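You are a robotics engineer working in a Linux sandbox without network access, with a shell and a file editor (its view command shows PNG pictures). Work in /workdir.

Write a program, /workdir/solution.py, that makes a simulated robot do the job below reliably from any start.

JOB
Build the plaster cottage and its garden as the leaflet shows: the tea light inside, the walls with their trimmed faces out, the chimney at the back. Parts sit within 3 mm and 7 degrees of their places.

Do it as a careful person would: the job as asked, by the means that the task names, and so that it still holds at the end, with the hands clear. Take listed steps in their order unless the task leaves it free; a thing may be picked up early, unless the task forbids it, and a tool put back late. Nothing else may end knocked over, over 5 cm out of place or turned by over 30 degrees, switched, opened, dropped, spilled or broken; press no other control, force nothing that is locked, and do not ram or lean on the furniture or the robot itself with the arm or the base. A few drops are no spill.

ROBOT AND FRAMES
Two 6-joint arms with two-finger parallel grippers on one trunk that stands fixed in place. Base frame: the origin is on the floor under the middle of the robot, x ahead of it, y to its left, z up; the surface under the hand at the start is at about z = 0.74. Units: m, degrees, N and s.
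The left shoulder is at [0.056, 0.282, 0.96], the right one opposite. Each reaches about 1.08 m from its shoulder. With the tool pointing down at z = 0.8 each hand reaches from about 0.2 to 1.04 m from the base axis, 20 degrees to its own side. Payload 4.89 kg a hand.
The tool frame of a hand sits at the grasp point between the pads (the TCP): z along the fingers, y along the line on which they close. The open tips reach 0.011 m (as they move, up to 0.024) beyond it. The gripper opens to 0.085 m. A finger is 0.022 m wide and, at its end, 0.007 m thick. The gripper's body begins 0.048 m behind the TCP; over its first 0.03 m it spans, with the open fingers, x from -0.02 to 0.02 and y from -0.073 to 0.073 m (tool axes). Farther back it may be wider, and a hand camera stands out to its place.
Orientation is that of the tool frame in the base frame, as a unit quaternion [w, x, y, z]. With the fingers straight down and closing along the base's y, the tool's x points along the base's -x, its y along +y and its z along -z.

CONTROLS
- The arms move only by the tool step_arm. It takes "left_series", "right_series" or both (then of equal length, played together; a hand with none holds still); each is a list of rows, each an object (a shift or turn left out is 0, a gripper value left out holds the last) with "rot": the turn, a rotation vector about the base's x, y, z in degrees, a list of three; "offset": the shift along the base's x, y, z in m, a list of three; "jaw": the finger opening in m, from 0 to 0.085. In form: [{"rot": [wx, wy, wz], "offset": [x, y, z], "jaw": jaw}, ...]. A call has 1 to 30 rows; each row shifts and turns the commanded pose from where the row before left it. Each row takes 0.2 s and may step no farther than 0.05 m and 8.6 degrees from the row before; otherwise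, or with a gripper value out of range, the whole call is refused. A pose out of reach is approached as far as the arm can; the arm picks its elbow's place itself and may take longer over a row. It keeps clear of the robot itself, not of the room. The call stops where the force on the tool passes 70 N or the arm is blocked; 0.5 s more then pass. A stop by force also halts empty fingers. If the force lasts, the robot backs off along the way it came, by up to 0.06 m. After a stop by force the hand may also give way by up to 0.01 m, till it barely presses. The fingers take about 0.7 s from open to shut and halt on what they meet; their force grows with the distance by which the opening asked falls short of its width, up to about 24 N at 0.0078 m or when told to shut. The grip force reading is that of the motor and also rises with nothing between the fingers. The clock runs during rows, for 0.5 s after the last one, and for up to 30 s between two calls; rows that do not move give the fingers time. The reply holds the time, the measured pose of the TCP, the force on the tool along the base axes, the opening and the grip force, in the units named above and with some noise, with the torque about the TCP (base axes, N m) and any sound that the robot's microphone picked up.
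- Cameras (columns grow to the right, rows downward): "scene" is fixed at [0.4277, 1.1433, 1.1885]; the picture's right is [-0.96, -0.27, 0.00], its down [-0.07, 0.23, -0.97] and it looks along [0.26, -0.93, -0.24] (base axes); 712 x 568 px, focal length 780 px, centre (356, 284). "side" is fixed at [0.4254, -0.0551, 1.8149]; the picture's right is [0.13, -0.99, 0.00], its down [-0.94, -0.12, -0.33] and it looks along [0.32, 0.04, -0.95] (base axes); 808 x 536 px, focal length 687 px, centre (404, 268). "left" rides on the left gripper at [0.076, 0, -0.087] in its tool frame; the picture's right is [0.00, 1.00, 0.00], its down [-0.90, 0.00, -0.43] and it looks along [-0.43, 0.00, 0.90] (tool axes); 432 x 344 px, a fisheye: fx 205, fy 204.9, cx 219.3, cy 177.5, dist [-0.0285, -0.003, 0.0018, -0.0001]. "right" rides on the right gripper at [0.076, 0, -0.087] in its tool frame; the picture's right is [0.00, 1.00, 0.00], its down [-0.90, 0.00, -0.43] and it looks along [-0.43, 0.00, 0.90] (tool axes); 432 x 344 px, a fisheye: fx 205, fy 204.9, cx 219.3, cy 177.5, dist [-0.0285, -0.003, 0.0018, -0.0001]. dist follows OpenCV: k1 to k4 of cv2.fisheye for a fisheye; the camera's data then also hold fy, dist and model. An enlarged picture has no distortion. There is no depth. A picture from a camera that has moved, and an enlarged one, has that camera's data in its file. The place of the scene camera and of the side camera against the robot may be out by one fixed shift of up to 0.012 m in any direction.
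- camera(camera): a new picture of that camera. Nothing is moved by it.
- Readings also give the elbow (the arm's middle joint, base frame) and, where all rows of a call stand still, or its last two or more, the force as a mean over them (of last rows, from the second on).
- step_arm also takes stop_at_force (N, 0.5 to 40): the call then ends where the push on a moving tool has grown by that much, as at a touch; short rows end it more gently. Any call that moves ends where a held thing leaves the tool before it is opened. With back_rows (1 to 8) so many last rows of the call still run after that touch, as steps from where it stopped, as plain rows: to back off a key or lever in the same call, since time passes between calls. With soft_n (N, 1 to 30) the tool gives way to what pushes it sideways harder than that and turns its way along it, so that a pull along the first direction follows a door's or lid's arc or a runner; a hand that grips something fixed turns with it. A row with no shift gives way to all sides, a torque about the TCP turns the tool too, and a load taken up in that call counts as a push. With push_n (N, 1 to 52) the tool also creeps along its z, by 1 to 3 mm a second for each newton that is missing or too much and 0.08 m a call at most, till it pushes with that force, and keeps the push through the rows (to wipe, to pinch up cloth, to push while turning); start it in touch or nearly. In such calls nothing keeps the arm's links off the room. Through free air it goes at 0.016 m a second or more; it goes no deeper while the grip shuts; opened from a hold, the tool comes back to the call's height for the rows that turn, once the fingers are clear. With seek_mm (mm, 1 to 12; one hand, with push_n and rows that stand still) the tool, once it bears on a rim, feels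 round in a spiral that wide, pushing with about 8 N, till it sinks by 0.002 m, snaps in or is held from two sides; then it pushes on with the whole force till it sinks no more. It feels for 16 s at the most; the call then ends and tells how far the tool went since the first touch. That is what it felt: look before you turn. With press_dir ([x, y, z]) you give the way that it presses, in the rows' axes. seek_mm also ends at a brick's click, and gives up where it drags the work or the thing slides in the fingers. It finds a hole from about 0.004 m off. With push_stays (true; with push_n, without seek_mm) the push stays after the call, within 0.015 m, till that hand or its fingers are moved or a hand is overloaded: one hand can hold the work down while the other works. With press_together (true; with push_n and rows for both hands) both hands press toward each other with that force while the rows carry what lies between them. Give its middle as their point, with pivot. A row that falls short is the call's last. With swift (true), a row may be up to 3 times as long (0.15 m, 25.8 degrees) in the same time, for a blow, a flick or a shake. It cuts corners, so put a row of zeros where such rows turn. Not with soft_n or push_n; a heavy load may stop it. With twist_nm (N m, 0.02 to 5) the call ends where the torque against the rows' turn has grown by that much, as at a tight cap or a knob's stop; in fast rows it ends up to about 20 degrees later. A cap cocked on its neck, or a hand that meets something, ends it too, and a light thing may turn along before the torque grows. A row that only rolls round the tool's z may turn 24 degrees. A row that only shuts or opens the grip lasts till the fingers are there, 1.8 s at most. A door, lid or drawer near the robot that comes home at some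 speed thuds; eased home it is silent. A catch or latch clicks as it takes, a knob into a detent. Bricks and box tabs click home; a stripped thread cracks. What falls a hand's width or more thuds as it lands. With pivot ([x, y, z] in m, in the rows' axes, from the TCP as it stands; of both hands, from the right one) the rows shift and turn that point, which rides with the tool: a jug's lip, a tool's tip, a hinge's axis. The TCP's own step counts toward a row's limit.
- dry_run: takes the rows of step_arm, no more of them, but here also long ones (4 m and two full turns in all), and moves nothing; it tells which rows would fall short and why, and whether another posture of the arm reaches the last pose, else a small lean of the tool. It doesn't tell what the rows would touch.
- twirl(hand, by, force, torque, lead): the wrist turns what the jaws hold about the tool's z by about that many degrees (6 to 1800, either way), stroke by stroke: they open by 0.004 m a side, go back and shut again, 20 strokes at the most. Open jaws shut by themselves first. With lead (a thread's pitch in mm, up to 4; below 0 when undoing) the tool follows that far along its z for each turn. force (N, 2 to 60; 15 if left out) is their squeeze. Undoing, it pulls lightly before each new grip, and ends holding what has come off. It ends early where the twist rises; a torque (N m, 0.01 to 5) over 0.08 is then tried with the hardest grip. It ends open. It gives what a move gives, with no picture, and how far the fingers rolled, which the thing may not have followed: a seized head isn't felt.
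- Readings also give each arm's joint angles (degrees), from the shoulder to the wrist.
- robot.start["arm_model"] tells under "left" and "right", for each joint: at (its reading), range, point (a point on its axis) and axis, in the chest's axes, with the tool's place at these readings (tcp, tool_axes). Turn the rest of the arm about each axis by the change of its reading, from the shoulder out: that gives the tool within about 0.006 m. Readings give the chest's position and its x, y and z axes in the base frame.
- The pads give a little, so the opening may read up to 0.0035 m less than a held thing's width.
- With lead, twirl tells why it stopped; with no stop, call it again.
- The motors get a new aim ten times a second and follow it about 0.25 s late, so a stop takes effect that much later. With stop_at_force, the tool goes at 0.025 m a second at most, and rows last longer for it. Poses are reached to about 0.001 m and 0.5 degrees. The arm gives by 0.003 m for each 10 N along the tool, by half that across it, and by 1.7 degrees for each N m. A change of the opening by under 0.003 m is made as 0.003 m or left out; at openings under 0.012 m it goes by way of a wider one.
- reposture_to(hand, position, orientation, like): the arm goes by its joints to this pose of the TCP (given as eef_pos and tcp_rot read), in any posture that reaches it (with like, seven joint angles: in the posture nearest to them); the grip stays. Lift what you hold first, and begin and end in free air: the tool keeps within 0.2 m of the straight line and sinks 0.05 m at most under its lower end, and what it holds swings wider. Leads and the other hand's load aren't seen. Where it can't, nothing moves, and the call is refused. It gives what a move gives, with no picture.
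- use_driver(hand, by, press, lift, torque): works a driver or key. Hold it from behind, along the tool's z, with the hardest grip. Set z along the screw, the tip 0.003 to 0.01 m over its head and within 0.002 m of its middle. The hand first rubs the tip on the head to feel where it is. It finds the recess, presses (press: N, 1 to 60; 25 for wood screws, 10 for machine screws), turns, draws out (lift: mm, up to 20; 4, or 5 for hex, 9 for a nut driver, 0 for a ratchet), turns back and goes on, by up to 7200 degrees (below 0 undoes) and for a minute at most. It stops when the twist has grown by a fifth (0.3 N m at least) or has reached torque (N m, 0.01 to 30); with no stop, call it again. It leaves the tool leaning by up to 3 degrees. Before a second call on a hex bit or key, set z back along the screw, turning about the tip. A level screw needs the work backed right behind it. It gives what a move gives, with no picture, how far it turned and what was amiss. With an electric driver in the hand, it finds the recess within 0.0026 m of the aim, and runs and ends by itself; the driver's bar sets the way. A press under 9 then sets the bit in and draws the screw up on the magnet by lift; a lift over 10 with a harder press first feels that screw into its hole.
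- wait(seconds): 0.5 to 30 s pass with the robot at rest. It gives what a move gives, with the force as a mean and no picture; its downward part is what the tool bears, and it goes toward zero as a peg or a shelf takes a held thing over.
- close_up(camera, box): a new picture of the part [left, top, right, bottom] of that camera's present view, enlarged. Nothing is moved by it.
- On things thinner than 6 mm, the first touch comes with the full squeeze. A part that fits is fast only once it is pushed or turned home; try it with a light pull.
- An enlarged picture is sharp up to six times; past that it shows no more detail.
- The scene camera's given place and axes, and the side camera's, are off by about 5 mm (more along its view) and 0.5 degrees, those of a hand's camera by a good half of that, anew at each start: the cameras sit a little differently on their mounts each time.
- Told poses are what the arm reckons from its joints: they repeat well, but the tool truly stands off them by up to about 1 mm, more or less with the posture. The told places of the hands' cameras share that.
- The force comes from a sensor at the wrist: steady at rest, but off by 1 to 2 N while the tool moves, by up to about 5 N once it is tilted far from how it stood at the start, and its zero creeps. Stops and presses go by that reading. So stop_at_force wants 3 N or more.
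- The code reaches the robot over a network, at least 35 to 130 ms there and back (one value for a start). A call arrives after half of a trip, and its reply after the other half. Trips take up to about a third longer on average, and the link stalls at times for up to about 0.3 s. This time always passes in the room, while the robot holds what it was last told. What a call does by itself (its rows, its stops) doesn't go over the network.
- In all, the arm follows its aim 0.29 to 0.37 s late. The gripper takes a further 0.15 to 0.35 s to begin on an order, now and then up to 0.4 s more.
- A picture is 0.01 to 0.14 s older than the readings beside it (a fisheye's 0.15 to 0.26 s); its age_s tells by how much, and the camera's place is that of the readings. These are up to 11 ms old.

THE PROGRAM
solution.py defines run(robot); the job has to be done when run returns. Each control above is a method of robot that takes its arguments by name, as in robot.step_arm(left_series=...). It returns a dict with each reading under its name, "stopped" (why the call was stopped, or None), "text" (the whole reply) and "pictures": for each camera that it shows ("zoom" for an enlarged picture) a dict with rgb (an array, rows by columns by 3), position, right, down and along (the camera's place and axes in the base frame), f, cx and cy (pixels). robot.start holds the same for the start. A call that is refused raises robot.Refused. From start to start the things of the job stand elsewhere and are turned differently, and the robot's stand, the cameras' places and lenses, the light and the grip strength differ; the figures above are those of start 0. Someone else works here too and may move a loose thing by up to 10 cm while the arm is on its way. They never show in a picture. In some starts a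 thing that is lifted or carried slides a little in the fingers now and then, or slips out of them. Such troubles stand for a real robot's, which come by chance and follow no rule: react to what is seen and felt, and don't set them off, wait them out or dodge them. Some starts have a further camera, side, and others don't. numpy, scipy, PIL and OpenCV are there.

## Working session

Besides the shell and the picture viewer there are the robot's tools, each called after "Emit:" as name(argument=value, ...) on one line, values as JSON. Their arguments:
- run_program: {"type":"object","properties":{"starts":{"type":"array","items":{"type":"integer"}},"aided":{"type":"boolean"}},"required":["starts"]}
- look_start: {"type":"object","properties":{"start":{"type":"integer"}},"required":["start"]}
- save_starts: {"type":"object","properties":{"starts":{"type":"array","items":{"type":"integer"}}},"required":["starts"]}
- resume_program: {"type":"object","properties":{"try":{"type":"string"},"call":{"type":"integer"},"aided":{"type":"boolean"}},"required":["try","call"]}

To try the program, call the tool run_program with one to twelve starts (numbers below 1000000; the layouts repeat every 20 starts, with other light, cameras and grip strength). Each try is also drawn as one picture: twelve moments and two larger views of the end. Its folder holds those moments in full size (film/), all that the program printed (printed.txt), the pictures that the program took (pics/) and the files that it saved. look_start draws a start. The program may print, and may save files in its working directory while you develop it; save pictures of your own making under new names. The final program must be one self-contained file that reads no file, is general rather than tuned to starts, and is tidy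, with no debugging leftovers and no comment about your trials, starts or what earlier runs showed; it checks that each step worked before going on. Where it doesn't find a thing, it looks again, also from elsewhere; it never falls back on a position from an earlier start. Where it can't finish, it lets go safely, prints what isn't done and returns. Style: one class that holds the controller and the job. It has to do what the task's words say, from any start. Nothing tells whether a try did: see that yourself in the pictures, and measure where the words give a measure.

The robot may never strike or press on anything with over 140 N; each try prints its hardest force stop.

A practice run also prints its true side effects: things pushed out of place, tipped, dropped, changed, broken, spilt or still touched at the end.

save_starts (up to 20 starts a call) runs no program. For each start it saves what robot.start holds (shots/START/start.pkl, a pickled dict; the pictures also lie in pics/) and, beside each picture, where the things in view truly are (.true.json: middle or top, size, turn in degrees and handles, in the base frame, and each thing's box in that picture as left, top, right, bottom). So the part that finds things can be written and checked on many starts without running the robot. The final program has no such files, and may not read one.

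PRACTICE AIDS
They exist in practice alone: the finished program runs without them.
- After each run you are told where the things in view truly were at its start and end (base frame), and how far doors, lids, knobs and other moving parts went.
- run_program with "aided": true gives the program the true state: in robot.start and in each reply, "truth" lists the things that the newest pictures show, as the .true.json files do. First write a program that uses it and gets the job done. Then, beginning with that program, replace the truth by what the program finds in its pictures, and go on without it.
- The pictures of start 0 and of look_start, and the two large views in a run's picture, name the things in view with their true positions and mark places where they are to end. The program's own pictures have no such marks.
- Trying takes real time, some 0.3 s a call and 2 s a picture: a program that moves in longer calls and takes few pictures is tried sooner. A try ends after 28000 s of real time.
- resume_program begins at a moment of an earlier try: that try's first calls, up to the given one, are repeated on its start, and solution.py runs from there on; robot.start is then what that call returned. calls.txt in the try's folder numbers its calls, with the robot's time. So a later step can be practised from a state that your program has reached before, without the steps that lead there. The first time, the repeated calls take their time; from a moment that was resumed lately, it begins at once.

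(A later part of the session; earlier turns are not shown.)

```bash
cd /workdir && cat src/i_look.py
```

```text
    # ------------------------------------------------------------ looking

    def picture(self, points=None):
        """A new view; enlarged to frame the points, if any are given."""
        name, lens = self.hand.name, self.hand.lens
        if points is None:
            picture = self.robot.camera(camera=name)["pictures"][name]
        else:
            lens.camera = self.tool() @ self.hand.seat @ self.hand.mount
            pixels = np.clip(project(lens, points), 0, lens.size)
            low, high = pixels.min(axis=0), pixels.max(axis=0)
            half = np.clip((high - low).max() / 2, 36, 140)
            middle = np.clip((low + high) / 2, half, lens.size - half)
            frame = np.rint(np.r_[middle - half, middle + half]).astype(int).tolist()
            picture = self.robot.close_up(camera=name, box=frame)["pictures"]["zoom"]
        view = make_view(picture, self.hand.mount, self.hand.balance)
        view.tool = view.told @ invert(self.hand.seat)
        view.fingers = (view.tool, gripper(self.gap()).solid, 2 * MM)
        if self.load:
            self.settle(self.load.part, view.tool @ self.load.held)
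        return view

    @staticmethod
    def bearing(name, point):
        out = point - SHOULDERS[name]
        return np.arctan2(out[1], out[0])

    def station(self, name, target, yaws, tilts, distances, thing=None):
        """The easiest pose from which a hand's camera is aimed at the target, with little of the thing hidden; or None.

        The yaws count from the arm's bearing.
        """
        choices = product(self.bearing(name, target) + np.radians(yaws), np.radians(tilts), distances)
        tools = np.array([aimed_at(target, *choice) for choice in choices])
        costs = strain(name, tools)
        for k in np.flatnonzero(np.isfinite(costs)) if thing else ():
            eye = carry(tools[k], CAMERA_PLACE)
            costs[k] += 8 * hidden(eye, carry(thing.pose, thing.shape.points[::8]), self.blockers(thing)).mean()
        skin, obstacles = self.cargo() if self.load else gripper(WIDEST).skin, self.obstacles()
        for k in np.argsort(costs, kind="stable")[:np.isfinite(costs).sum()]:
            if room_for(name, tools[k], skin, obstacles) > 0.02:
                return tools[k]
        return None

    def visit(self, target, tilts, distances, thing=None):
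        """Aims the camera at the target, with the other hand if this one can't; False if neither can."""
        for name in sorted(HANDS, key=lambda name: name != self.hand.name)[:1 if self.load else 2]:
            tool = self.station(name, target, (0, 25, -25, 50, -50, 80, -80), tilts, distances, thing)
            if tool is not None:
                self.use(name)
                if not self.load:
                    self.hand.opening = WIDEST
                self.travel(tool)
                return True
        return False

    def tour(self, target, points, stations):
        """Views of the points from those of the stations (yaws, tilts, distance) that the working hand can take."""
        views = []
        for yaws, tilts, distance in stations:
            tool = self.station(self.hand.name, target, yaws, tilts, (distance, distance + 0.04))
            if tool is not None:
                self.travel(tool)
                views.append(self.picture(points))
        return views

    def calibrate(self, thing):
        """Finds how the working hand's camera truly sits, from several views of a thing; returns the last view."""
        target = carry(thing.pose, UP * PLATE * MM)
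        square = wrap(heading(thing.pose) + np.pi / 2 - self.bearing(self.hand.name, target), np.pi) / DEG
        views = self.tour(target, carry(thing.pose, np.vstack([thing.shape.corners * 1.1, (0, 0, 0.1)])),
                          [((-80, -60), (16, 28), 0.24), ((0,), (16, 28), 0.38), ((80, 60), (16, 28), 0.24),
                           ((square, square / 2), (36, 44), 0.29)])
        mount, frame, count = calibrate(views, thing.shape, thing.pose, self.hand.mount, TABLE, self.blockers(thing))
        if count < 3:
            raise self.miss(thing)
        self.hand.mount, self.hand.calibrated = mount, True
        self.settle(thing, upright(*frame[:2, 3], TABLE, heading(frame)))
        views[-1].camera = views[-1].told @ mount
        return views[-1]

    def unexplained(self, view, point, thing):
        """Whether a patch of colour at this point may be the thing, given the others that are known."""
        others = [other for other in self.things if other is not thing and not other.lost and other.support is not thing]
        foot = np.array([[*point[:2], TABLE + 5 * MM]])
        return (0.4 < point[0] < 1.3 and self.wall < point[1] < 0.42
                and clearance(foot, [piece for other in others for piece in other.obstacles], 0.02) > 8 * MM
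                and unhidden(view, point[None], [(other.pose, other.shape.solid, 0) for other in others])[0])

    def sighting(self, view, thing):
        """The best sign in the view of a lost thing that stands on the table, or None."""
        results = search(view, thing.kind, TABLE, self.blockers(), lambda point: self.unexplained(view, point, thing))
        for found in results:
            found.merit *= min(1.0, found.whole / (0.5 if thing.kind in FURNISHINGS else 0.95)) ** 2
            if thing is self.rack and thing.pose is not None and length(turn_between(thing.pose, found.pose)) > np.pi / 2:
                found.pose = found.pose @ upright(0, 0, 0, np.pi)
        return max(results, key=lambda found: found.merit, default=None)

    def look_for(self, things):
        """Searches the table tile by tile, from where the things were last seen, till none of them is lost."""
        last_seen = [tuple(thing.pose[:2, 3]) for thing in things if thing.lost and thing.pose is not None]
        doubtful = []
        for x, y in last_seen + sorted(TILES, key=lambda tile: length(np.subtract(tile, last_seen[0])) if last_seen else 0):
            lost = [thing for thing in things if thing.lost]
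            if not lost:
                break
            y = max(y, self.wall + 0.13)
            if not self.load:
                self.use("left" if y > 0.1 else "right")
            if not self.visit(np.array([x, y, TABLE]), (8, 16, 24, 32, 40, 48), (0.45,)):
                continue
            views = {}
            for thing in lost:
                wide = thing.kind in FURNISHINGS
                if wide not in views:
                    views[wide] = self.picture(None if wide else post(oval(x, y, TILE_RADIUS), [TABLE + 0.02]))
                found = self.sighting(views[wide], thing)
                if found and found.merit > SURE:
                    self.settle(thing, found.pose)
                elif found and found.merit > LIKELY:
                    doubtful.append((found, thing, views[wide]))
        for found, thing, view in sorted(doubtful, key=lambda entry: -entry[0].merit):
            if thing.lost and self.unexplained(view, carry(found.pose, thing.shape.middle), thing):
                self.settle(thing, found.pose)

    def locate(self, part, x, y):
        """Looks round a point from three sides for a lost part, however it may lie; False if it isn't there."""
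        centre = np.array([x, max(y, self.wall + 0.1), TABLE])
        if not self.load:
            self.use("left" if y > 0.05 else "right")
        if not self.visit(centre, (8, 16, 24, 32, 40), (0.4,)):
            return False
        views = [self.picture(post(oval(*centre[:2], HUNT_RADIUS + part.shape.radius), [TABLE + 0.02]))]
        for thing in (self.base, self.rack):
            if length(thing.pose[:3, 3] - centre) < HUNT_RADIUS and not self.confirm(views[0], thing):
                raise self.miss(thing)
        frames = likely_poses(views[0], part.kind, centre, self.blockers()) + [part.pose] * (part.pose is not None)
        views += self.tour(centre, post(oval(*centre[:2], HUNT_RADIUS + part.shape.radius / 2), [TABLE + 0.02]),
                           [((-80, -60, -40), (28, 36, 44), 0.3), ((80, 60, 40), (28, 36, 44), 0.3)])
        found = hunt(views, part.kind, frames, self.blockers())
        if found.merit > LIKELY:
            self.settle(part, squared_up(part.kind, found.pose, TABLE))
        return not part.lost

    def find_wall(self):
        if self.visit(np.array([*TILES[0], TABLE]), (8, 16), (0.45,)):
            end = table_end(self.picture(), TABLE)
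            if end is not None:
                self.wall = min(self.wall, end - 0.02)

    def survey(self):
        """Finds whatever is lost or not yet known, and calibrates each hand's camera once."""
        right, left = (self.hands[name] for name in HANDS)
        if not right.calibrated:
            self.use("right")
            self.find_wall()
        self.look_for([self.base, self.rack] + [self.leaflet] * (not right.calibrated))
        if self.base.lost or self.rack.lost:
            raise Setback("the base or the rack can't be found")
        if not left.calibrated and not any(thing.support is self.rack for thing in self.things):
            for _, x, y in RACK_SLOTS:
                self.add("door gable", self.rack.pose @ upright(x * MM, y * MM, FLOOR * MM), self.rack)
        if not right.calibrated:
            self.use("right")
            self.calibrate(self.base)
        self.look_for([thing for thing in self.things if thing.pose is None and thing is not self.leaflet])
        if not left.calibrated:
            self.use("left")
            view = self.calibrate(self.rack)
            self.things = [thing for thing in self.things if thing.support is not self.rack]
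            frame, panels = rack_contents(view, self.rack.pose, self.blockers())
            self.settle(self.rack, frame)
            for kind, found in panels:
                self.add(kind, found.pose, self.rack)
        for part in self.things:
            if part.lost and part is not self.leaflet:
                x, y = part.pose[:2, 3] if part.pose is not None else (0.75, -0.3)
                grid = sorted(box(np.arange(0.6, 1.05, 0.2), np.arange(-0.65, 0.4, 0.2), [0])[:, :2], key=lambda point: length(point - (x, y)))
                if not any(self.locate(part, *point) for point in [(x, y), *grid]):
                    raise Setback(f"the {part.kind} can't be found")

    def confirm(self, view, thing, shift=8 * MM, turn=8 * DEG):
        """Renews a thing's pose from the view; False if it isn't there."""
        found = judge(view, thing.kind, thing.pose, shift, turn, self.blockers(thing))
        there = found.merit > LIKELY and length(found.change[:2]) < 1.6 * shift
        if there:
            self.settle(thing, found.pose)
        return there

    def inspect(self, part, tilts):
        """Renews a part's pose from close by, and that of the base or rack that it stands on."""
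        lost = part
        for tilts in (tilts, FROM_ELSEWHERE):
            middle = carry(part.pose, part.shape.middle)
            if self.visit(middle, tilts, np.array([0.16, 0.2, 0.25]) + part.shape.radius, part):
                reach = part.shape.radius + (0.05 if part.support else 0.015)
                view = self.picture(middle + box(*[(-reach * 0.7, reach * 0.7)] * 3))
                lost = part.support if part.support and not self.confirm(view, part.support, 8 * MM, 3 * DEG) else part
                if lost is part and self.confirm(view, part, *((2.5 * MM, 4 * DEG) if part.support else ())):
                    return
        raise self.miss(lost)
```

```bash
cd /workdir && cat src/j_job.py z_spy.py; cat dev.py st.py sv.py
```

```text
    # ------------------------------------------------------------ where parts can go

    def placed(self, name):
        return next((thing for thing in self.things if thing.place == name), None)

    def spot(self, name):
        """A place of the leaflet, as a seat on what bears it."""
        kind, x, y, z, yaw = PLACES[name]
        if kind == "chimney":
            return make_spot(self.placed("roof"), upright(0, PEG * MM, RIDGE_TOP * MM), kind, name)
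        outward = pose((0, -0.4 * MM * kind.endswith("gable"), 0))
        return make_spot(self.base, upright(x * MM, y * MM, z * MM, yaw * DEG) @ outward, kind, name)

    def free_slots(self, part):
        """The empty slots of the rack, and for a gable those of the base, that would take a panel either way round."""
        slots = [(self.rack, x, y) for size, x, y in RACK_SLOTS if part.kind.endswith(size)]
        slots += [(self.base, x, y) for kind, x, y, _, _ in PLACES.values() if kind.endswith("gable") and part.kind.endswith("gable")]
        others = [thing.pose[:3, 3] for thing in self.things if thing is not part and thing.support]
        spots = [make_spot(support, upright(x * MM, y * MM, FLOOR * MM, yaw), "slot") for support, x, y in slots for yaw in (0, np.pi)]
        return [spot for spot in spots if all(length(other - (spot.support.pose @ spot.seat)[:3, 3]) > 0.02 for other in others)]

    def rests(self, part, tilts=(0,)):
        """Spots of free table where a part can be set down at these tilts."""
        obstacles, radius = self.obstacles(part)[1:], part.shape.radius
        grid = box(np.arange(self.table.front + radius + 0.01, 0.96, 0.025), np.arange(-0.55, 0.25, 0.025), [TABLE + 5 * MM])
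        rooms = np.array([clearance(point[None], obstacles, radius + 0.06) - radius for point in grid])
        chosen = []
        for k in np.argsort(length(grid[:, :2] - (0.68, -0.15)) - 5 * rooms):
            if rooms[k] > 0.01 and len(chosen) < 6 and all(length(grid[k] - point) > 0.1 for point in chosen):
                chosen.append(grid[k])
        return [make_spot(self.table, upright(x, y, 0, yaw) @ tipped(part.kind, tilt), "table") for x, y, _ in chosen
                for tilt in tilts for yaw in np.arange(0, (2 * np.pi if tilt else period(part.kind)) or DEG, 30 * DEG)]

    def scene(self, part):
        return Record(kind=part.kind, obstacles=self.obstacles(part), hand=self.hand.name, known={})

    def plan(self, parts, spot):
        """The easiest of the parts to bring to the spot, and its next move; a fallen one is first stood up."""
        options = []
        for part in parts:
            if tilt_of(part.pose) < STANDING:
                goals, rests = [spot], self.free_slots(part) or self.rests(part)
            else:
                goals, rests = self.rests(part), self.rests(part, TILTS[part.kind][0])
            move = goals and first_move(self.scene(part), part.pose, goals, rests)
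            if move:
                options.append((part, move))
        if not options:
            raise Setback(f"no {parts[0].kind} can be reached")
        return min(options, key=lambda option: option[1].cost)

    # ------------------------------------------------------------ moving one part

    def holds(self):
        """Whether something keeps the fingers from the opening asked."""
        return self.gap() > self.hand.opening + SQUEEZE / 3

    def squeeze(self, width):
        """Touches a part before pressing it, since fingers that arrive at speed come close to cracking the plaster."""
        for _ in range(3):
            self.set_fingers(width - GRAZE)
            self.set_fingers(width - SQUEEZE)
            if self.readings[self.hand.name + "_grip_force"] < FIRM:
                break
            width = self.gap()

    def take(self, part, grip):
        """Grips a part and lifts it clear."""
        tool = part.pose @ grip.tool
        self.hand.opening = grip.opening
        self.travel(self.above(tool, 0.02))
        view = self.picture(carry(part.pose, part.shape.corners * 1.5))
        found = judge(view, part.kind, part.pose, 3 * MM, 3 * DEG, self.blockers(part))
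        if found.count and found.share < 0.4:
            raise self.miss(part)
        if not self.feel((tool - self.hand.aim)[:3, 3] + way_up(tool) * 4 * MM, 4 * MM):
            raise self.miss(part)
        self.go(tool)
        slack = (invert(self.tool()) @ tool)[:3, 3] * [1, 0, 1]
        self.squeeze(grip.width)
        if abs(self.gap() - grip.width) > SQUEEZE / 2:
            self.set_fingers(grip.opening)
            raise self.miss(part)
        part.support = part.place = None
        held = shifted(invert(grip.tool), slack)
        self.load = Record(part=part, grip=grip, gripped=held, held=held)
        self.rise()

    def in_hand(self, view):
        """The part's pose in the tool's axes as the view shows it; as last known where the view can't tell."""
        load, shape = self.load, self.load.part.shape
        if load.grip.width < 0.012:
            pads = view.tool @ pose((0, 0, tip_reach(load.grip.width) - 8 * MM))
            pads[:3, 0], pads[:3, 2] = np.cross(way_up(pads), pads[:3, 1]), -way_up(pads)
            found = fit_edge_on(view, shape, view.tool @ load.gripped, pads)
        else:
            found = fit([view], shape, view.tool @ load.gripped, [0, 0, 9 * MM, 0, 0, 0])
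        return invert(view.tool) @ found.pose if found.share > 0.5 else load.held

    def sight(self, move, shift):
        """Renews, from one picture, how far the part has slid between the pads and where its seat is."""
        load, support = self.load, move.spot.support
        goal = support.pose @ move.seat
        view = self.picture(np.vstack([carry(self.tool() @ load.held, load.part.shape.corners * 1.2),
                                       post(oval(*goal[:2, 3], load.part.shape.radius + 0.04), [goal[2, 3]])]))
        if not self.holds():
            raise Setback(f"the {load.part.kind} slipped")
        load.held = self.in_hand(view)
        self.settle(load.part, view.tool @ load.held)
        if support is not self.table and not self.confirm(view, support, shift, shift / 0.15):
            raise self.miss(support)

    def seek(self, width):
        """Feels round for the hole in a spiral, with a light push."""
        self.readings = self.robot.step_arm(**{self.hand.name + "_series": [{"jaw": self.hand.opening}] * 3},
                                            push_n=7, seek_mm=width, press_dir=[0, 0, -1])
        self.hand.aim = self.tool()

    def put(self, move):
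        """Carries the held part to its seat, feels it home and lets go."""
        spot, part = move.spot, self.load.part
        narrows = BETWEEN_GABLES if part.kind == "wall" and spot.place else spot.entry

        def over(height, nudge=0.0):
            tool = shifted(spot.support.pose @ move.seat, UP * height) @ invert(self.load.held)
            return shifted(tool, unit(np.cross(tool[:3, 1], UP)) * nudge)

        def short():
            return (self.tool() - over(0))[2, 3]

        self.travel(self.above(self.aloft(over(narrows)), 0))
        self.sight(move, 8 * MM)
        hover = self.berth(over(narrows + APPROACH))
        self.go(self.above(hover, 0.02), hover, step=0.03)
        for nudge in NUDGES:
            self.sight(move, 3 * MM)
            before = spot.support.pose
            self.line_up(over(narrows + APPROACH, nudge * MM), self.load.held[:3, 3])
            self.feel(-UP * (narrows + APPROACH + 6 * MM), 1.4 * MM)
            first = short()
            if spot.seek and 3.5 * MM < first < spot.entry + APPROACH:
                self.seek(spot.seek)
            if short() < spot.home or first - short() > spot.entry - 3 * MM > 0:
                break
            narrows = spot.entry if short() < spot.entry + APPROACH else narrows
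            self.go(shifted(self.hand.aim, UP * (narrows + APPROACH - short())), step=0.006)
        else:
            raise Setback(f"the {part.kind} doesn't go into its place")
        if spot.support.place:
            self.sight(move, 5 * MM)
            self.go(shifted(self.hand.aim, (before - spot.support.pose)[:3, 3]), step=MM)
            self.settle(spot.support, before)
        self.let_go(spot.support.pose @ move.seat, None if spot.support is self.table else spot.support)

    def let_go(self, frame, support=None):
        load, self.load = self.load, None
        self.set_fingers(load.grip.opening)
        load.part.support = support
        self.settle(load.part, frame)
        self.rise()

    def recover(self):
        """Frees the hand after a setback: a dropped part is noted as lost, a held one is set down on the table."""
        self.readings = self.robot.wait(seconds=1)
        self.hand.aim = self.tool()
        if self.load and not self.holds():
            self.set_fingers(max(self.hand.opening - SQUEEZE, SQUEEZE))
            if not self.holds():
                self.miss(self.load.part)
                self.load = None
        self.rise()
        if self.load:
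            self.survey()
            part, grip = self.load.part, self.load.grip
            rests = self.rests(part, (0, *TILTS[part.kind][0]))
            start = shifted(pointing_down(), PARKS[self.hand.name]) @ invert(grip.tool)
            move = rests and best_move(self.scene(part), start, rests, np.inf, [grip], [self.hand.name])
            if not move:
                raise Setback(f"there is no room to set the {part.kind} down")
            self.put(move)

    # ------------------------------------------------------------ the whole job

    def misfit(self, part, spot):
        """How far a part is from its seat, as a share of what is allowed."""
        off = invert(spot.support.pose @ spot.seat) @ part.pose
        turn = wrap(heading(off), period(part.kind)) if period(part.kind) else 0.0
        return max(length(off[:3, 3]) / (3 * MM), np.hypot(turn, tilt_of(off)) / (7 * DEG))

    def fill(self, name):
        """Moves a part, by as many steps as it takes, till it is seen to sit in one place of the leaflet.

        A seat that guides its part can only leave it too high, which shows from aside; the frog has to be centred by eye.
        """
        spot = self.spot(name)
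        parts = [part for part in self.things if part.kind == PLACES[name][0] and part.place in (None, name)]
        for part in parts:
            part.place = None
        for moves in range(MOVES):
            part = min(parts, key=lambda part: self.misfit(part, spot))
            if self.misfit(part, spot) < 2:
                part.support = spot.support
                self.inspect(part, FROM_ABOVE if part.kind == "frog" else FROM_ASIDE)
                if self.misfit(part, spot) < (0.5 + 0.08 * moves if part.kind == "frog" else 1):
                    part.place = name
                    return
            in_the_way = length((spot.support.pose @ spot.seat - part.pose)[:3, 3]) < part.shape.radius
            part, move = self.plan([part] if in_the_way else parts, spot)
            self.use(move.hand)
            before = part.pose
            self.inspect(part, FROM_ABOVE)
            if length((part.pose - before)[:3, 3]) < 5 * MM and length(turn_between(before, part.pose)) < 4 * DEG:
                self.use(move.hand)
                self.take(part, move.grip)
                self.put(move)
        raise Setback("it doesn't come to its place")

    def persist(self, name):
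        """Fills a place, starting afresh after each setback; False if that doesn't help."""
        for attempt in range(ATTEMPTS):
            try:
                if attempt:
                    self.recover()
                self.survey()
                for earlier in takewhile(lambda other: other != name, PLACES):
                    if not self.placed(earlier):
                        self.fill(earlier)
                self.fill(name)
                return True
            except (Setback, self.robot.Refused) as setback:
                print(f"{name}: {setback}")
        return False

    def withdraw(self):
        """Lowers anything still held till it bears, lets go and parks the hand."""
        try:
            self.readings = self.robot.wait(seconds=0.5)
            self.hand.aim = self.tool()
            if self.load:
                self.feel(UP * (TABLE - carry(self.tool(), self.cargo())[:, 2].min()), 3 * MM)
                self.let_go(self.tool() @ self.load.held)
            self.rise()
            self.park()
        except (Setback, self.robot.Refused) as setback:
            print(f"parking: {setback}")

    def build(self):
        """Fills the places in the leaflet's order, then checks once more those that the roof doesn't hide."""
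        names = list(PLACES)
        all(self.persist(name) for name in names + names[names.index("roof"):])
        self.withdraw()
        missing = [name for name in names if not self.placed(name)]
        print("Not done: " + ", ".join(missing) if missing else "The cottage and its garden are built.")


def run(robot):
    CottageBuilder(robot).build()

import pickle,traceback,time
np.set_printoptions(precision=1,suppress=True,linewidth=200)
NAMES={'garden base':'base','panel rack':'rack','door gable':'door gable','heart gable':'heart gable','window wall':'wall','picket fence':'fence','cottage roof':'roof','chimney':'chimney','battery tea light':'light','garden tree':'tree','toadstool':'toadstool','pond frog':'frog','leaflet':'leaflet'}
LOG=open('log.txt','w',buffering=1)
def log(*a): print(*a,file=LOG)
def desc(T): return np.r_[T[:3,3]*1000,np.cross(UP,T[:3,2])[:2]/DEG,heading(T)/DEG]
def delta(A,B): return np.r_[(B-A)[:3,3]*1000,turn_between(A,B)/DEG]
class Spy:
    def __init__(s,r): s.r=r; s.start=r.start; s.Refused=r.Refused; s.truth=r.start.get('truth'); s.pic=None; s.calls=0; s.stop=None
    def __getattr__(s,k):
        def f(**a):
            o=getattr(s.r,k)(**a); s.calls+=1
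            if o.get('pictures'): s.pic=list(o['pictures'].values())[0]
            if o.get('truth') is not None: s.truth=o['truth']
            if o.get('stopped') and 'as was asked' not in o['stopped'] and 'it sank' not in o['stopped']: log('   STOP',s.calls,o['stopped'][:300]); s.stop=1
            if o.get('heard'): log('   SOUND',s.calls,o['heard'])
            return o
        return f
B=[None]
_judge=judge
def judge(view,kind,frame,shift,turn,blockers):
    f=_judge(view,kind,frame,shift,turn,blockers); view.last=f
    if shift==3*MM and turn==3*DEG: B[0].L(f'v{view.n} hover',kind,f'share {f.share:.2f} merit {f.merit:.2f} n {f.count}',delta(frame,f.pose)[[0,1,5]],B[0].err(kind,frame))
    return f
_hunt=hunt
def hunt(views,kind,frames,blockers):
    f=_hunt(views,kind,frames,blockers); B[0].L('HUNT',[v.n for v in views],kind,f'merit {f.merit:.2f} share {f.share:.2f} whole {f.whole:.2f} tilt {tilt_of(f.pose)/DEG:.0f}',desc(f.pose),B[0].err(kind,f.pose)); return f
FAULTS=[]
ONLY=None
class Saver(CottageBuilder):
    n=0
    def L(s,*a): log(f"{s.readings['t']:.0f}s c{s.robot.calls} {s.hand.name[0] if s.hand else ''}",*a)
    def err(s,kind,T):
        c=carry(T,SHAPES[kind].middle); ts=[t for t in s.robot.truth or [] if NAMES.get(t['name'])==kind]
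        if not ts or kind=='leaflet': return ''
        t=min(ts,key=lambda t:length(c-t['centre']))
        return f"err {(c-t['centre'])*1000} yaw {wrap(heading(T)-t['yaw']*DEG,period(kind) or 1e-9)/DEG:.1f} tilt {t['tilt']}"
    def picture(self,points=None):
        v=super().picture(points); v.n=self.n
        p=dict(self.robot.pic); p.update(truth=self.robot.truth,tool=v.tool,jaw=self.gap(),hand=self.hand.name,balance=self.hand.balance,mount=self.hand.mount,
            things=[(t.kind,t.pose,t.place) for t in self.things if not t.lost],lost=[(t.kind,t.pose) for t in self.things if t.lost],wall=self.wall,table=TABLE,held=(self.load.part.kind,self.load.gripped) if self.load else None,t=self.readings['t'])
        p['rgb']=cv2.imencode('.png',np.ascontiguousarray(p['rgb']))[1]
        pickle.dump(p,open('v%03d.pkl'%self.n,'wb')); self.n+=1
        return v
    def calibrate(s,thing):
        v=super().calibrate(thing); s.L('calibrated',delta(np.eye(4),s.hand.mount),'z %.4f'%thing.pose[2,3],s.err(thing.kind,thing.pose)); return v
    def sighting(s,view,thing):
        f=super().sighting(view,thing)
        if f and f.merit>.2: s.L(f'v{view.n} sighting',thing.kind,'%.2f'%f.merit,s.err(thing.kind,f.pose))
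        return f
    def confirm(s,view,thing,*a):
        b=thing.pose; r=super().confirm(view,thing,*a); f=view.last
        s.L(f'v{view.n} confirm',thing.kind,'' if r else 'FAIL',f'merit {f.merit:.2f} share {f.share:.2f} n {f.count} d',delta(b,f.pose)[[0,1,5]],s.err(thing.kind,f.pose)); return r
    def plan(s,parts,spot):
        c=time.process_time(); p,m=super().plan(parts,spot); s.L('== PLAN',spot.place,m.hand,'relay' if not m.spot.place else '',f'cost {m.cost:.1f}',desc(m.grip.tool),'w %.0f'%(m.grip.width*1000),'at',desc(p.pose),'cpu %.0f'%(time.process_time()-c)); s.name=spot.place; return p,m
    def line_up(s,goal,point):
        c=s.robot.calls; super().line_up(goal,point); s.L('  line',s.robot.calls-c,(carry(s.tool(),point)-carry(goal,point))*1000,delta(goal,s.tool())[3:],'spare %.0f'%(posture(s.hand.name,s.tool()).spare*1000))
    def feel(s,offset,step):
        g=shifted(s.hand.aim,offset); r=super().feel(offset,step); s.L('  feel',r,'load' if s.load else '',delta(g,s.tool()),np.array(s.readings[s.hand.name+'_force'])); return r
    def true_of(s):
        T=s.tool()@s.load.gripped; c=carry(T,s.load.part.shape.middle); ts=[t for t in s.robot.truth or [] if NAMES.get(t['name'])==s.load.part.kind]
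        if not ts: return None,None
        t=min(ts,key=lambda t:length(c-t['centre'])); e=(np.array(t['centre'])-c)*1000; y=s.tool()[:3,1]
        return np.array([e@unit(np.cross(y,UP)),e@y,e[2]]),t
    def in_hand(s,view):
        H=super().in_hand(view); e,t=s.true_of(); P=view.tool@s.load.gripped; Q=view.tool@H; y=view.tool[:3,1]; ax=unit(np.cross(y,UP))
        m=s.load.part.shape.middle; dc=(carry(Q,m)-carry(P,m))*1000
        s.L(f'v{view.n}   in hand {s.load.part.kind} centre',np.array([dc@ax,dc[2]]),'foot %.1f'%((Q-P)[:3,3]@ax*1000),'turn %.1f'%(turn_between(P,Q)@y/DEG),*(('true',e,'tilt',t['tilt']) if t else ())); return H
    def seek(s,w):
        z=s.tool(); super().seek(w); s.L('  SEEK',delta(z,s.tool())[:3],str(s.readings['stopped'])[30:90])
    def set_fingers(s,o):
        super().set_fingers(o); s.fs=getattr(s,'fs',[])+['%.1f>%.1f/%.0f'%(o*1000,s.gap()*1000,s.readings[s.hand.name+'_grip_force'])]
    def squeeze(s,w):
        s.fs=[]; super().squeeze(w); s.L('  squeeze',*s.fs)
    def rise(s):
        if s.load and not hasattr(s.load,'e'):
            s.load.e=s.true_of()[0]; s.L('  gripped',s.load.part.kind,s.load.e,'gap %.1f'%(s.gap()*1000),s.readings[s.hand.name+'_grip_force'])
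        super().rise()
    def drop(s,how):
        s.L('INJECT',how); o=s.hand.opening; s.load.e=None
        row={'jaw':min(.085,s.load.grip.width+.006)}
        s.robot.step_arm(**{s.hand.name+'_series':[row]}); s.robot.wait(seconds=.5)
        s.readings=s.robot.step_arm(**{s.hand.name+'_series':[{'jaw':o}]})
    def travel(s,goal):
        f=next((f for f in FAULTS if s.load and f[0]==s.name and hasattr(s.load,'e')),None)
        if f:
            FAULTS.remove(f)
            if f[1]: super().travel(s.above(blend(s.hand.aim,goal,f[1]),0))
            s.drop(f)
        super().travel(goal)
    def play(s,tools,**o):
        r=super().play(tools,**o)
        if s.load and getattr(s.load,'e',None) is not None:
            e,t=s.true_of()
            if t and abs(e[2]-s.load.e[2])>1.9: s.L('  TRUE-SLIDE',s.load.part.kind,e-s.load.e,'tilt',t['tilt'],'gap %.1f'%(s.gap()*1000),'z %.3f'%t['centre'][2],'rows',len(tools)); s.load.e=e
        return r
    def misfit(s,part,spot):
        r=super().misfit(part,spot)
        if r<3 and (r>1e-6) and getattr(s,'mf',None)!=r: s.L('misfit %.2f'%r,spot.place,desc(invert(spot.support.pose@spot.seat)@part.pose)); s.mf=r
        return r
    def recover(s):
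        s.L('RECOVER',traceback.format_exc().splitlines()[-1]); super().recover()
    def miss(s,thing):
        s.L('MISS',thing.kind,traceback.extract_stack()[-2].name,traceback.extract_stack()[-2].lineno); return super().miss(thing)
    def locate(s,part,x,y):
        c=time.process_time(); s.L('LOCATE',part.kind,'%.3f %.3f'%(x,y)); r=super().locate(part,x,y); s.L(' ->',r,'cpu %.0f'%(time.process_time()-c)); return r
def run(robot):
    b=B[0]=Saver(Spy(robot))
    try: b.build()
    except Exception: log(traceback.format_exc()); print(traceback.format_exc()[-100:])
    b.L('END')
import glob,pickle,time,importlib,sys,os
os.chdir('/workdir')
open('cottage.py','w').write(''.join(open(f).read() for f in sorted(glob.glob('src/[a-y]_*.py'))))
from cottage import *
np.set_printoptions(precision=2,suppress=True,linewidth=180)
def load(f):
    p=pickle.load(open(f,'rb'))
    if 'rgb' in p and p['rgb'].ndim<3: p['rgb']=cv2.imdecode(p['rgb'],1)
    return p
def overlay(view,shape,T,blockers=(),k=2):
    im=cv2.resize(np.clip(view.rgb,0,255).astype(np.uint8),None,fx=k,fy=k,interpolation=cv2.INTER_CUBIC)
    P,px,n=visible_edges(view,shape,T,blockers)
    if len(P):
      t,w=nearest_peaks(*edge_peaks(view,px,n,4),np.zeros(len(P)),1.5)
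      for (u,v),ww in zip(px,w): cv2.circle(im,(int(((u+.5)*k-.5)*16),int(((v+.5)*k-.5)*16)),16,(0,255,255) if ww>.25 else (255,0,255),-1,cv2.LINE_AA,4)
    return im
def show(ims,cols,w=None,name='m.png'):
    if w: ims=[cv2.resize(i,(w,w*i.shape[0]//i.shape[1]),interpolation=cv2.INTER_AREA) for i in ims]
    H=max(i.shape[0] for i in ims); W=max(i.shape[1] for i in ims); ims=[np.pad(i,((0,H-i.shape[0]),(0,W-i.shape[1]),(0,0))) for i in ims]
    while len(ims)%cols: ims.append(ims[0]*0)
    cv2.imwrite(name,np.vstack([np.hstack(ims[r:r+cols]) for r in range(0,len(ims),cols)])[...,::-1])
def desc(T): return np.r_[T[:3,3]*1000,np.cross(UP,T[:3,2])[:2]/DEG,heading(T)/DEG]
def view_of(f,mount=None):
    p=load(f); v=make_view(p,p['mount'] if mount is None else mount,p['balance']); v.tool=p['tool']; v.fingers=(v.tool,gripper(p['jaw']).solid,2*MM); v.p=p; v.f=f; return v
def rgb8(v): return np.clip(v.rgb,0,255).astype(np.uint8)
def label(im,t):
    im=np.ascontiguousarray(im); cv2.putText(im,t,(3,14),0,0.5,(0,0,0),3); cv2.putText(im,t,(3,14),0,0.5,(255,255,0),1); return im
NAMES={'garden base':'base','panel rack':'rack','door gable':'door gable','heart gable':'heart gable','window wall':'wall','picket fence':'fence','cottage roof':'roof','chimney':'chimney','battery tea light':'light','garden tree':'tree','toadstool':'toadstool','pond frog':'frog','leaflet':'leaflet'}
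def true_pose(t):
    k=NAMES[t['name']]; T=upright(*t['centre'],t['yaw']*DEG)
    mid=np.array([0,0.0965,0.1325]) if k=='leaflet' else SHAPES[k].middle
    T=T@pose(-mid); T[2,3]=t['foot_top_z'][0]; return k,T
def true_things(i):
    from truths import truth
    seen=truth(i%20)
    for f in glob.glob(f'runs/0??_start{i%20+20}/v00[19].pkl')[:2]: seen=seen+(load(f)['truth'] or [])
    out=[]
    for t in seen:
        if t['name'] in NAMES:
            k,T=true_pose(t)
            if not any(k==a and length(T[:3,3]-B[:3,3])<.005 for a,B in out): out.append((k,T))
    return out
STARTS=(20,21,22,23,25,26,30,31,32,33,34,37)
def chart(Y,w=950,h=300,title=''):
    Y=np.asarray(Y,float).reshape(len(Y),-1); im=np.full((h,w,3),255,np.uint8); m=np.abs(Y).max()*1.05
    f=lambda i,y:(int(40+i*(w-50)/len(Y)),int(h/2-y/m*h/2))
    st=10**np.floor(np.log10(m)); st=st/2 if m/st<3 else st
    for y in np.arange(-np.floor(m/st)*st,m,st): cv2.line(im,f(0,y),f(len(Y),y),(210,210,210)); cv2.putText(im,'%.2g'%round(y,6),(0,f(0,y)[1]+4),0,.4,(0,0,0))
    for k,col in zip(range(Y.shape[1]),[(255,0,0),(0,160,0),(0,0,255),(200,150,0),(200,0,200),(0,180,180)]):
        for i in range(len(Y)):
            cv2.circle(im,f(i,Y[i,k]),2,col,-1)
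            if i: cv2.line(im,f(i-1,Y[i-1,k]),f(i,Y[i,k]),col,1,cv2.LINE_AA)
    cv2.putText(im,title,(50,14),0,.5,(0,0,0)); return im
class Fake:
    class Refused(Exception): pass
def builder_of(f,hand='right'):
    p=load(f); b=CottageBuilder.__new__(CottageBuilder); b.load=None; b.things=[]; b.wall=p['wall']; b.table=Record(pose=upright(0,0,TABLE),place=None,front=np.inf)
    b.hand=Record(name=hand,opening=WIDEST,aim=p['tool'])
    for k,T,place in p['things']:
        b.add(k,T); b.things[-1].place=place
    b.leaflet,b.base,b.rack=[next((t for t in b.things if t.kind==k),None) for k in ('leaflet','base','rack')]
    return b
import sys,re,glob
for d in sorted(glob.glob(f'runs/{sys.argv[1]}_start*'),key=lambda d:int(d.split('start')[1])):
    out=[];cur=None
    for l in open(d+'/log.txt'):
        m=re.search(r'== PLAN (.*?) (right|left) (relay)? ?cost',l)
        if m: cur=[m.group(1).replace('right ','R').replace('left ','L').replace(' gable','G')+('*' if m.group(3) else ''),'']; out.append(cur)
        elif cur is None: continue
        elif 'feel False load' in l: cur[1]+='f'
        elif 'feel True load' in l: cur[1]+='T'
        elif 'SEEK' in l: cur[1]+='s'
        elif 'TRUE-SLIDE' in l: cur[1]+='~'
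        elif 'RECOVER' in l: cur[1]+='!'
        elif 'misfit' in l and not cur[1].endswith('.'): cur[1]+=' '+l.split('misfit')[1].split()[0][1:4]+'.'
    print(d.split('start')[1],'|',', '.join(f'{a}:{b}' for a,b in out if b[:2]!='f ' or b[3]>'4'))
import sys
from dev import *
# usage: sv.py width cols run:idx,idx ...
w=int(sys.argv[1]); cols=int(sys.argv[2]); ims=[]
for a in sys.argv[3:]:
    r,idx=a.split(':')
    for i in idx.split(','):
        v=view_of(f'runs/{r}/v{int(i):03d}.pkl'); im=rgb8(v); im=cv2.resize(im,(w,w*im.shape[0]//im.shape[1]),interpolation=cv2.INTER_AREA); ims.append(label(im,f'{r[4:]} v{i}'))
show(ims,cols)
```

```bash
cd /workdir && grep -n "RECOVER\|MISS\|FAIL" runs/027_start13/log.txt | head -30; echo; awk '/FAIL/{c++} c>=1' runs/027_start13/log.txt | head -40 | cut -c1-200
```

```text
228:624s c369 r v93 confirm base FAIL merit 0.22 share 0.80 n 342 d [-1.1 -0.6  0.1] err [-1.   0.5  0. ] yaw 0.3 tilt 0
229:626s c371 r v94 confirm base FAIL merit 0.19 share 0.75 n 307 d [-0.4  0.   0.4] err [-0.4  1.1  0. ] yaw 0.5 tilt 0
230:626s c371 r MISS base inspect 1513
231:626s c371 r RECOVER NoneType: None
232:662s c397 r RECOVER NoneType: None
233:699s c423 r RECOVER NoneType: None
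234:737s c449 r RECOVER NoneType: None
235:774s c475 r RECOVER NoneType: None
236:810s c501 r RECOVER NoneType: None

624s c369 r v93 confirm base FAIL merit 0.22 share 0.80 n 342 d [-1.1 -0.6  0.1] err [-1.   0.5  0. ] yaw 0.3 tilt 0
626s c371 r v94 confirm base FAIL merit 0.19 share 0.75 n 307 d [-0.4  0.   0.4] err [-0.4  1.1  0. ] yaw 0.5 tilt 0
626s c371 r MISS base inspect 1513
626s c371 r RECOVER NoneType: None
662s c397 r RECOVER NoneType: None
699s c423 r RECOVER NoneType: None
737s c449 r RECOVER NoneType: None
774s c475 r RECOVER NoneType: None
810s c501 r RECOVER NoneType: None
831s c516 l v155 sighting base 0.20 err [-2.7 14.9  0. ] yaw -175.1 tilt 0
853s c530 r END
```

```bash
cd /workdir && grep -n "PLAN roof" runs/027_start12/log.txt | head; awk '/PLAN roof/{c++} c>=1' runs/027_start12/log.txt | head -36 | cut -c1-220
```

```text
113:350s c188 r == PLAN roof right relay cost 17.9 [  3.1  -1.4  80.7  -5.  -10.9 -91. ] w 22 at [ 985.3 -615.2  740.     0.     0.   168. ] cpu 1
123:373s c203 r == PLAN roof right relay cost 18.0 [  3.1  -1.4  80.7  -5.  -10.9 -91. ] w 22 at [ 987.  -615.4  740.     0.     0.   166.9] cpu 0
133:399s c218 r == PLAN roof right relay cost 17.9 [  3.1  -1.4  80.7  -5.  -10.9 -91. ] w 22 at [ 986.6 -615.4  740.     0.     0.   166.4] cpu 0
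143:425s c233 r == PLAN roof right relay cost 18.1 [  3.1  -1.4  80.7  -5.  -10.9 -91. ] w 22 at [ 988.8 -615.7  740.     0.     0.   166. ] cpu 0
153:453s c248 r == PLAN roof right relay cost 18.0 [  3.1  -1.4  80.7  -5.  -10.9 -91. ] w 22 at [ 988.6 -615.4  740.     0.     0.   165.6] cpu 0
163:480s c263 r == PLAN roof right relay cost 18.0 [  3.1  -1.4  80.7  -5.  -10.9 -91. ] w 22 at [ 988.2 -615.3  740.     0.     0.   165.3] cpu 0
173:507s c278 r == PLAN roof right relay cost 18.1 [  3.1  -1.4  80.7  -5.  -10.9 -91. ] w 22 at [ 988.9 -616.   740.     0.     0.   164.7] cpu 0
350s c188 r == PLAN roof right relay cost 17.9 [  3.1  -1.4  80.7  -5.  -10.9 -91. ] w 22 at [ 985.3 -615.2  740.     0.     0.   168. ] cpu 1
354s c190 r v54 confirm roof  merit 0.74 share 0.76 n 605 d [ 1.5 -0.1 -0.1] err [ 0.7 -0.4  0. ] yaw -0.0 tilt 0
357s c192 r v55 hover roof share 0.70 merit 0.68 n 515 [-0.3 -0.2 -0.2] err [ 0.7 -0.4  0. ] yaw -0.0 tilt 0
359s c193 r   feel True  [ 0.   0.7  0.1  0.  -0.1 -0. ] [0.2 0.  0.5]
363s c196 r   squeeze 21.4>24.0/18 18.0>24.0/17
364s c197 r MISS roof take 1597
364s c197 r RECOVER NoneType: None
368s c199 r LOCATE roof 0.987 -0.615
373s c203 r HUNT [56, 57] roof merit 0.72 share 0.76 whole 1.00 tilt 1 [ 987.4 -616.1  739.7   -1.1   -0.7  166.9] err [-0.  -0.4 -0.3] yaw -0.1 tilt 0
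373s c203 r  -> True cpu 6
373s c203 r == PLAN roof right relay cost 18.0 [  3.1  -1.4  80.7  -5.  -10.9 -91. ] w 22 at [ 987.  -615.4  740.     0.     0.   166.9] cpu 0
380s c205 r v58 confirm roof  merit 0.76 share 0.79 n 581 d [ 0.4 -0.1  0.5] err [ 0.4 -0.5  0. ] yaw 0.4 tilt 0
383s c207 r v59 hover roof share 0.73 merit 0.71 n 516 [-0.1 -0.2 -0.3] err [ 0.4 -0.5  0. ] yaw 0.4 tilt 0
385s c208 r   feel True  [ 0.5 -0.2  0.4  0.   0.1 -0.1] [0.6 0.3 0.5]
389s c211 r   squeeze 21.4>24.0/18 18.0>24.0/18
390s c212 r MISS roof take 1597
390s c212 r RECOVER NoneType: None
394s c214 r LOCATE roof 0.987 -0.615
399s c218 r HUNT [60, 61] roof merit 0.72 share 0.77 whole 1.00 tilt 1 [ 987.2 -616.2  740.9   -1.1   -0.8  166.4] err [-0.4 -0.4  0.8] yaw -0.6 tilt 0
399s c218 r  -> True cpu 6
399s c218 r == PLAN roof right relay cost 17.9 [  3.1  -1.4  80.7  -5.  -10.9 -91. ] w 22 at [ 986.6 -615.4  740.     0.     0.   166.4] cpu 0
406s c220 r v62 confirm roof  merit 0.71 share 0.74 n 516 d [0.9 0.2 0.5] err [ 0.5 -0.1  0. ] yaw -0.1 tilt 0
409s c222 r v63 hover roof share 0.72 merit 0.70 n 518 [-0.2 -0.5 -0.2] err [ 0.5 -0.1  0. ] yaw -0.1 tilt 0
411s c223 r   feel True  [ 0.5 -0.3  0.1  0.1  0.   0. ] [0.5 0.2 0.3]
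415s c226 r   squeeze 21.4>24.0/18 18.0>24.0/18
417s c227 r MISS roof take 1597
417s c227 r RECOVER NoneType: None
420s c229 r LOCATE roof 0.988 -0.615
425s c233 r HUNT [64, 65] roof merit 0.73 share 0.77 whole 1.00 tilt 1 [ 989.5 -616.4  740.3   -1.    -0.9  166. ] err [-0.2  0.3  0.3] yaw -1.0 tilt 0
425s c233 r  -> True cpu 7
425s c233 r == PLAN roof right relay cost 18.1 [  3.1  -1.4  80.7  -5.  -10.9 -91. ] w 22 at [ 988.8 -615.7  740.     0.     0.   166. ] cpu 0
434s c235 r v66 confirm roof  merit 0.64 share 0.68 n 464 d [-0.9  0.8  0.5] err [-1.  1.  0.] yaw -0.5 tilt 0
437s c237 r v67 hover roof share 0.69 merit 0.68 n 515 [ 1.1 -1.3 -0.2] err [-1.  1.  0.] yaw -0.5 tilt 0
439s c238 r   feel True  [ 0.3  0.2  0.4 -0.1 -0.1 -0.1] [0.4 0.1 1.2]
443s c241 r   squeeze 21.4>24.0/18 18.0>24.0/18
444s c242 r MISS roof take 1597
```

```bash
cd /workdir && awk '/PLAN right fence/{c++} c>=1' runs/027_start102/log.txt | head -50 | cut -c1-200
```

```text
542s c311 r == PLAN right fence right  cost 1.2 [13.  -0.  40.5 -0.  -0.  -0. ] w 8 at [614.4  24.9 748.    0.    0.  -79.5] cpu 0
544s c313 r v79 confirm rack  merit 0.87 share 0.88 n 438 d [1.  0.8 0.7] err [0.9 1.7 0. ] yaw 0.7 tilt 0
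544s c313 r v79 confirm fence  merit 0.65 share 0.66 n 410 d [-1.8  0.9 -1.1] err [ 0.5  1.9 -0.4] yaw 0.1 tilt 0
547s c315 r v80 hover fence share 0.90 merit 0.89 n 247 [-0.9  0.9  0. ] err [ 0.5  1.9 -0.4] yaw 0.1 tilt 0
550s c316 r   feel True  [ 0.3 -0.3  0.4  0.   0.1  0. ] [ 0.5  0.3 -0.4]
560s c323 r   squeeze 7.4>8.1/3 4.0>8.1/29 7.5>8.5/0 4.1>8.1/31 7.5>8.1/1 4.1>8.1/20
560s c323 r   gripped fence [-2.  -0.1  0.3] gap 8.1 20.1
564s c326 r v81   in hand fence centre [-2.5  3.6] foot -2.8 turn 1.0 true [-1.1  0.2  0.7] tilt 0
564s c326 r v81 confirm base  merit 0.83 share 0.84 n 266 d [-0.8  2.5 -0.7] err [0.  3.3 0. ] yaw -0.1 tilt 0
566s c328 r v82   in hand fence centre [-1.5  2.7] foot -1.7 turn 0.4 true [-1.6  0.1  0.1] tilt 1
566s c328 r v82 confirm base  merit 0.62 share 0.93 n 125 d [-0.5 -0.9  0. ] err [-0.4  2.3  0. ] yaw -0.0 tilt 0
567s c329 r   line 1 [ 0.1 -0.2  0.3] [-0.1  0.2  0.1] spare 259
570s c330 r   feel False load [ 0.2  0.1 16.4 -0.   0.1  0.1] [0.5 0.1 0.7]
587s c331 r   SEEK [-4.1  1.2 -7.8] 
599s c340 r v83 confirm base  merit 0.31 share 0.87 n 449 d [-1.9 -3.6 -1.1] err [0.6 0.7 0. ] yaw -0.1 tilt 0
599s c340 r v83 confirm fence  merit 0.32 share 0.35 n 440 d [0.1 1.5 0.1] err [ 1.9 -2.  -4.4] yaw -1.0 tilt 12
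599s c340 r misfit 0.50 right fence [-1.4  0.4  0.   0.   0.   0.1]
599s c340 r misfit 0.66 roof [-0.8  1.8 -0.   0.   0.  -1.2]
601s c342 r v84 confirm base  merit 0.95 share 0.96 n 421 d [-1.3 -0.  -0.1] err [-0.6  0.7  0. ] yaw -0.2 tilt 0
601s c342 r v84 confirm roof  merit 0.53 share 0.86 n 533 d [0.2 0.1 0.9] err [ 0.6  0.7 -1.5] yaw -0.5 tilt 0
601s c342 r misfit 0.74 roof [-0.9  2.  -0.   0.   0.  -0.3]
601s c342 r misfit 0.40 chimney [-0.8 -0.9 -0.   0.   0.  90.9]
603s c344 r v85 confirm roof  merit 0.43 share 0.69 n 235 d [ 0.2 -0.3  0.1] err [ 0.8  0.4 -1.5] yaw -0.4 tilt 0
603s c344 r v85 confirm chimney  merit 0.91 share 0.92 n 219 d [-0.3  0.2 -0.4] err [ 0.8  1.1 -0.4] yaw 0.2 tilt 0
603s c344 r misfit 0.53 chimney [-1.1 -1.2 -0.   0.   0.  90.6]
603s c344 r misfit 0.22 left tree [ 0.4  0.5 -0.   0.   0.  30. ]
604s c346 r v86 confirm base  merit 0.57 share 0.98 n 79 d [-0.1  0.9  0.1] err [-0.8  1.6  0. ] yaw -0.2 tilt 0
604s c346 r v86 confirm tree  merit 0.91 share 0.94 n 112 d [0.3 0.2 0. ] err [ 0.4  1.3 -0. ] yaw 0.0 tilt 0
604s c346 r misfit 0.30 left tree [ 0.3  0.8 -0.   0.   0.  30. ]
604s c346 r misfit 0.53 right tree [  0.6   1.5  -0.    0.    0.  180. ]
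606s c348 r v87 confirm base  merit 0.60 share 0.91 n 105 d [ 0.6 -0.6 -0.1] err [-0.2  1.   0. ] yaw -0.2 tilt 0
606s c348 r v87 confirm tree  merit 0.95 share 0.95 n 110 d [0.4 0.5 0. ] err [ 0.2  0.6 -0. ] yaw -0.0 tilt 0
606s c348 r misfit 0.66 right tree [  0.2   2.   -0.    0.    0.  180. ]
606s c348 r misfit 0.27 frog [-0.8 -0.2 -0.   0.   0.  -0.5]
608s c350 r v88 confirm base  merit 0.91 share 0.94 n 154 d [ 0.4 -0.3 -0.4] err [0.2 0.8 0. ] yaw -0.6 tilt 0
608s c350 r v88 confirm frog  merit 0.95 share 0.98 n 57 d [1.1 0.3 0.4] err [-0.6  0.5  0.1] yaw 1.2 tilt 0
608s c350 r misfit 0.41 frog [-0.8  0.9 -0.   0.   0.  -0.2]
608s c350 r misfit 0.33 toadstool [ 0.4  0.9  0.   0.   0.  30. ]
610s c352 r v89 confirm base  merit 0.64 share 0.96 n 254 d [0.3 0.2 0.8] err [0.6 1.  0. ] yaw 0.2 tilt 0
610s c352 r v89 confirm toadstool  merit 0.83 share 1.00 n 82 d [0.1 0.2 0. ] err [1.3 0.5 0. ] yaw 0.0 tilt 0
610s c352 r misfit 0.37 toadstool [ 0.2  1.1  0.   0.   0.  30. ]
610s c352 r misfit 0.17 left fence [-0.2  0.5  0.   0.   0.  -0.3]
611s c354 r v90 confirm base  merit 0.63 share 0.95 n 311 d [0.6 0.2 0.3] err [1.2 1.1 0. ] yaw 0.5 tilt 0
611s c354 r v90 confirm fence  merit 0.74 share 0.76 n 441 d [ 0.2  0.2 -0.1] err [ 1.2  1.3 -0.4] yaw 0.1 tilt 0
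611s c354 r misfit 0.27 left fence [-0.3  0.7  0.   0.   0.  -0.4]
611s c354 r misfit 0.50 right fence [-1.4  0.4  0.   0.   0.   0.1]
613s c356 r v91 confirm base  merit 0.62 share 0.85 n 419 d [-0.2 -0.7 -0.7] err [1.  0.4 0. ] yaw -0.2 tilt 0
613s c356 r v91 confirm fence  merit 0.33 share 0.36 n 442 d [0.3 0.4 0.3] err [ 2.5 -2.  -4.4] yaw -0.8 tilt 12
613s c356 r misfit 0.63 right fence [-1.7  0.8 -0.   0.   0.   0.4]
619s c359 r END
```

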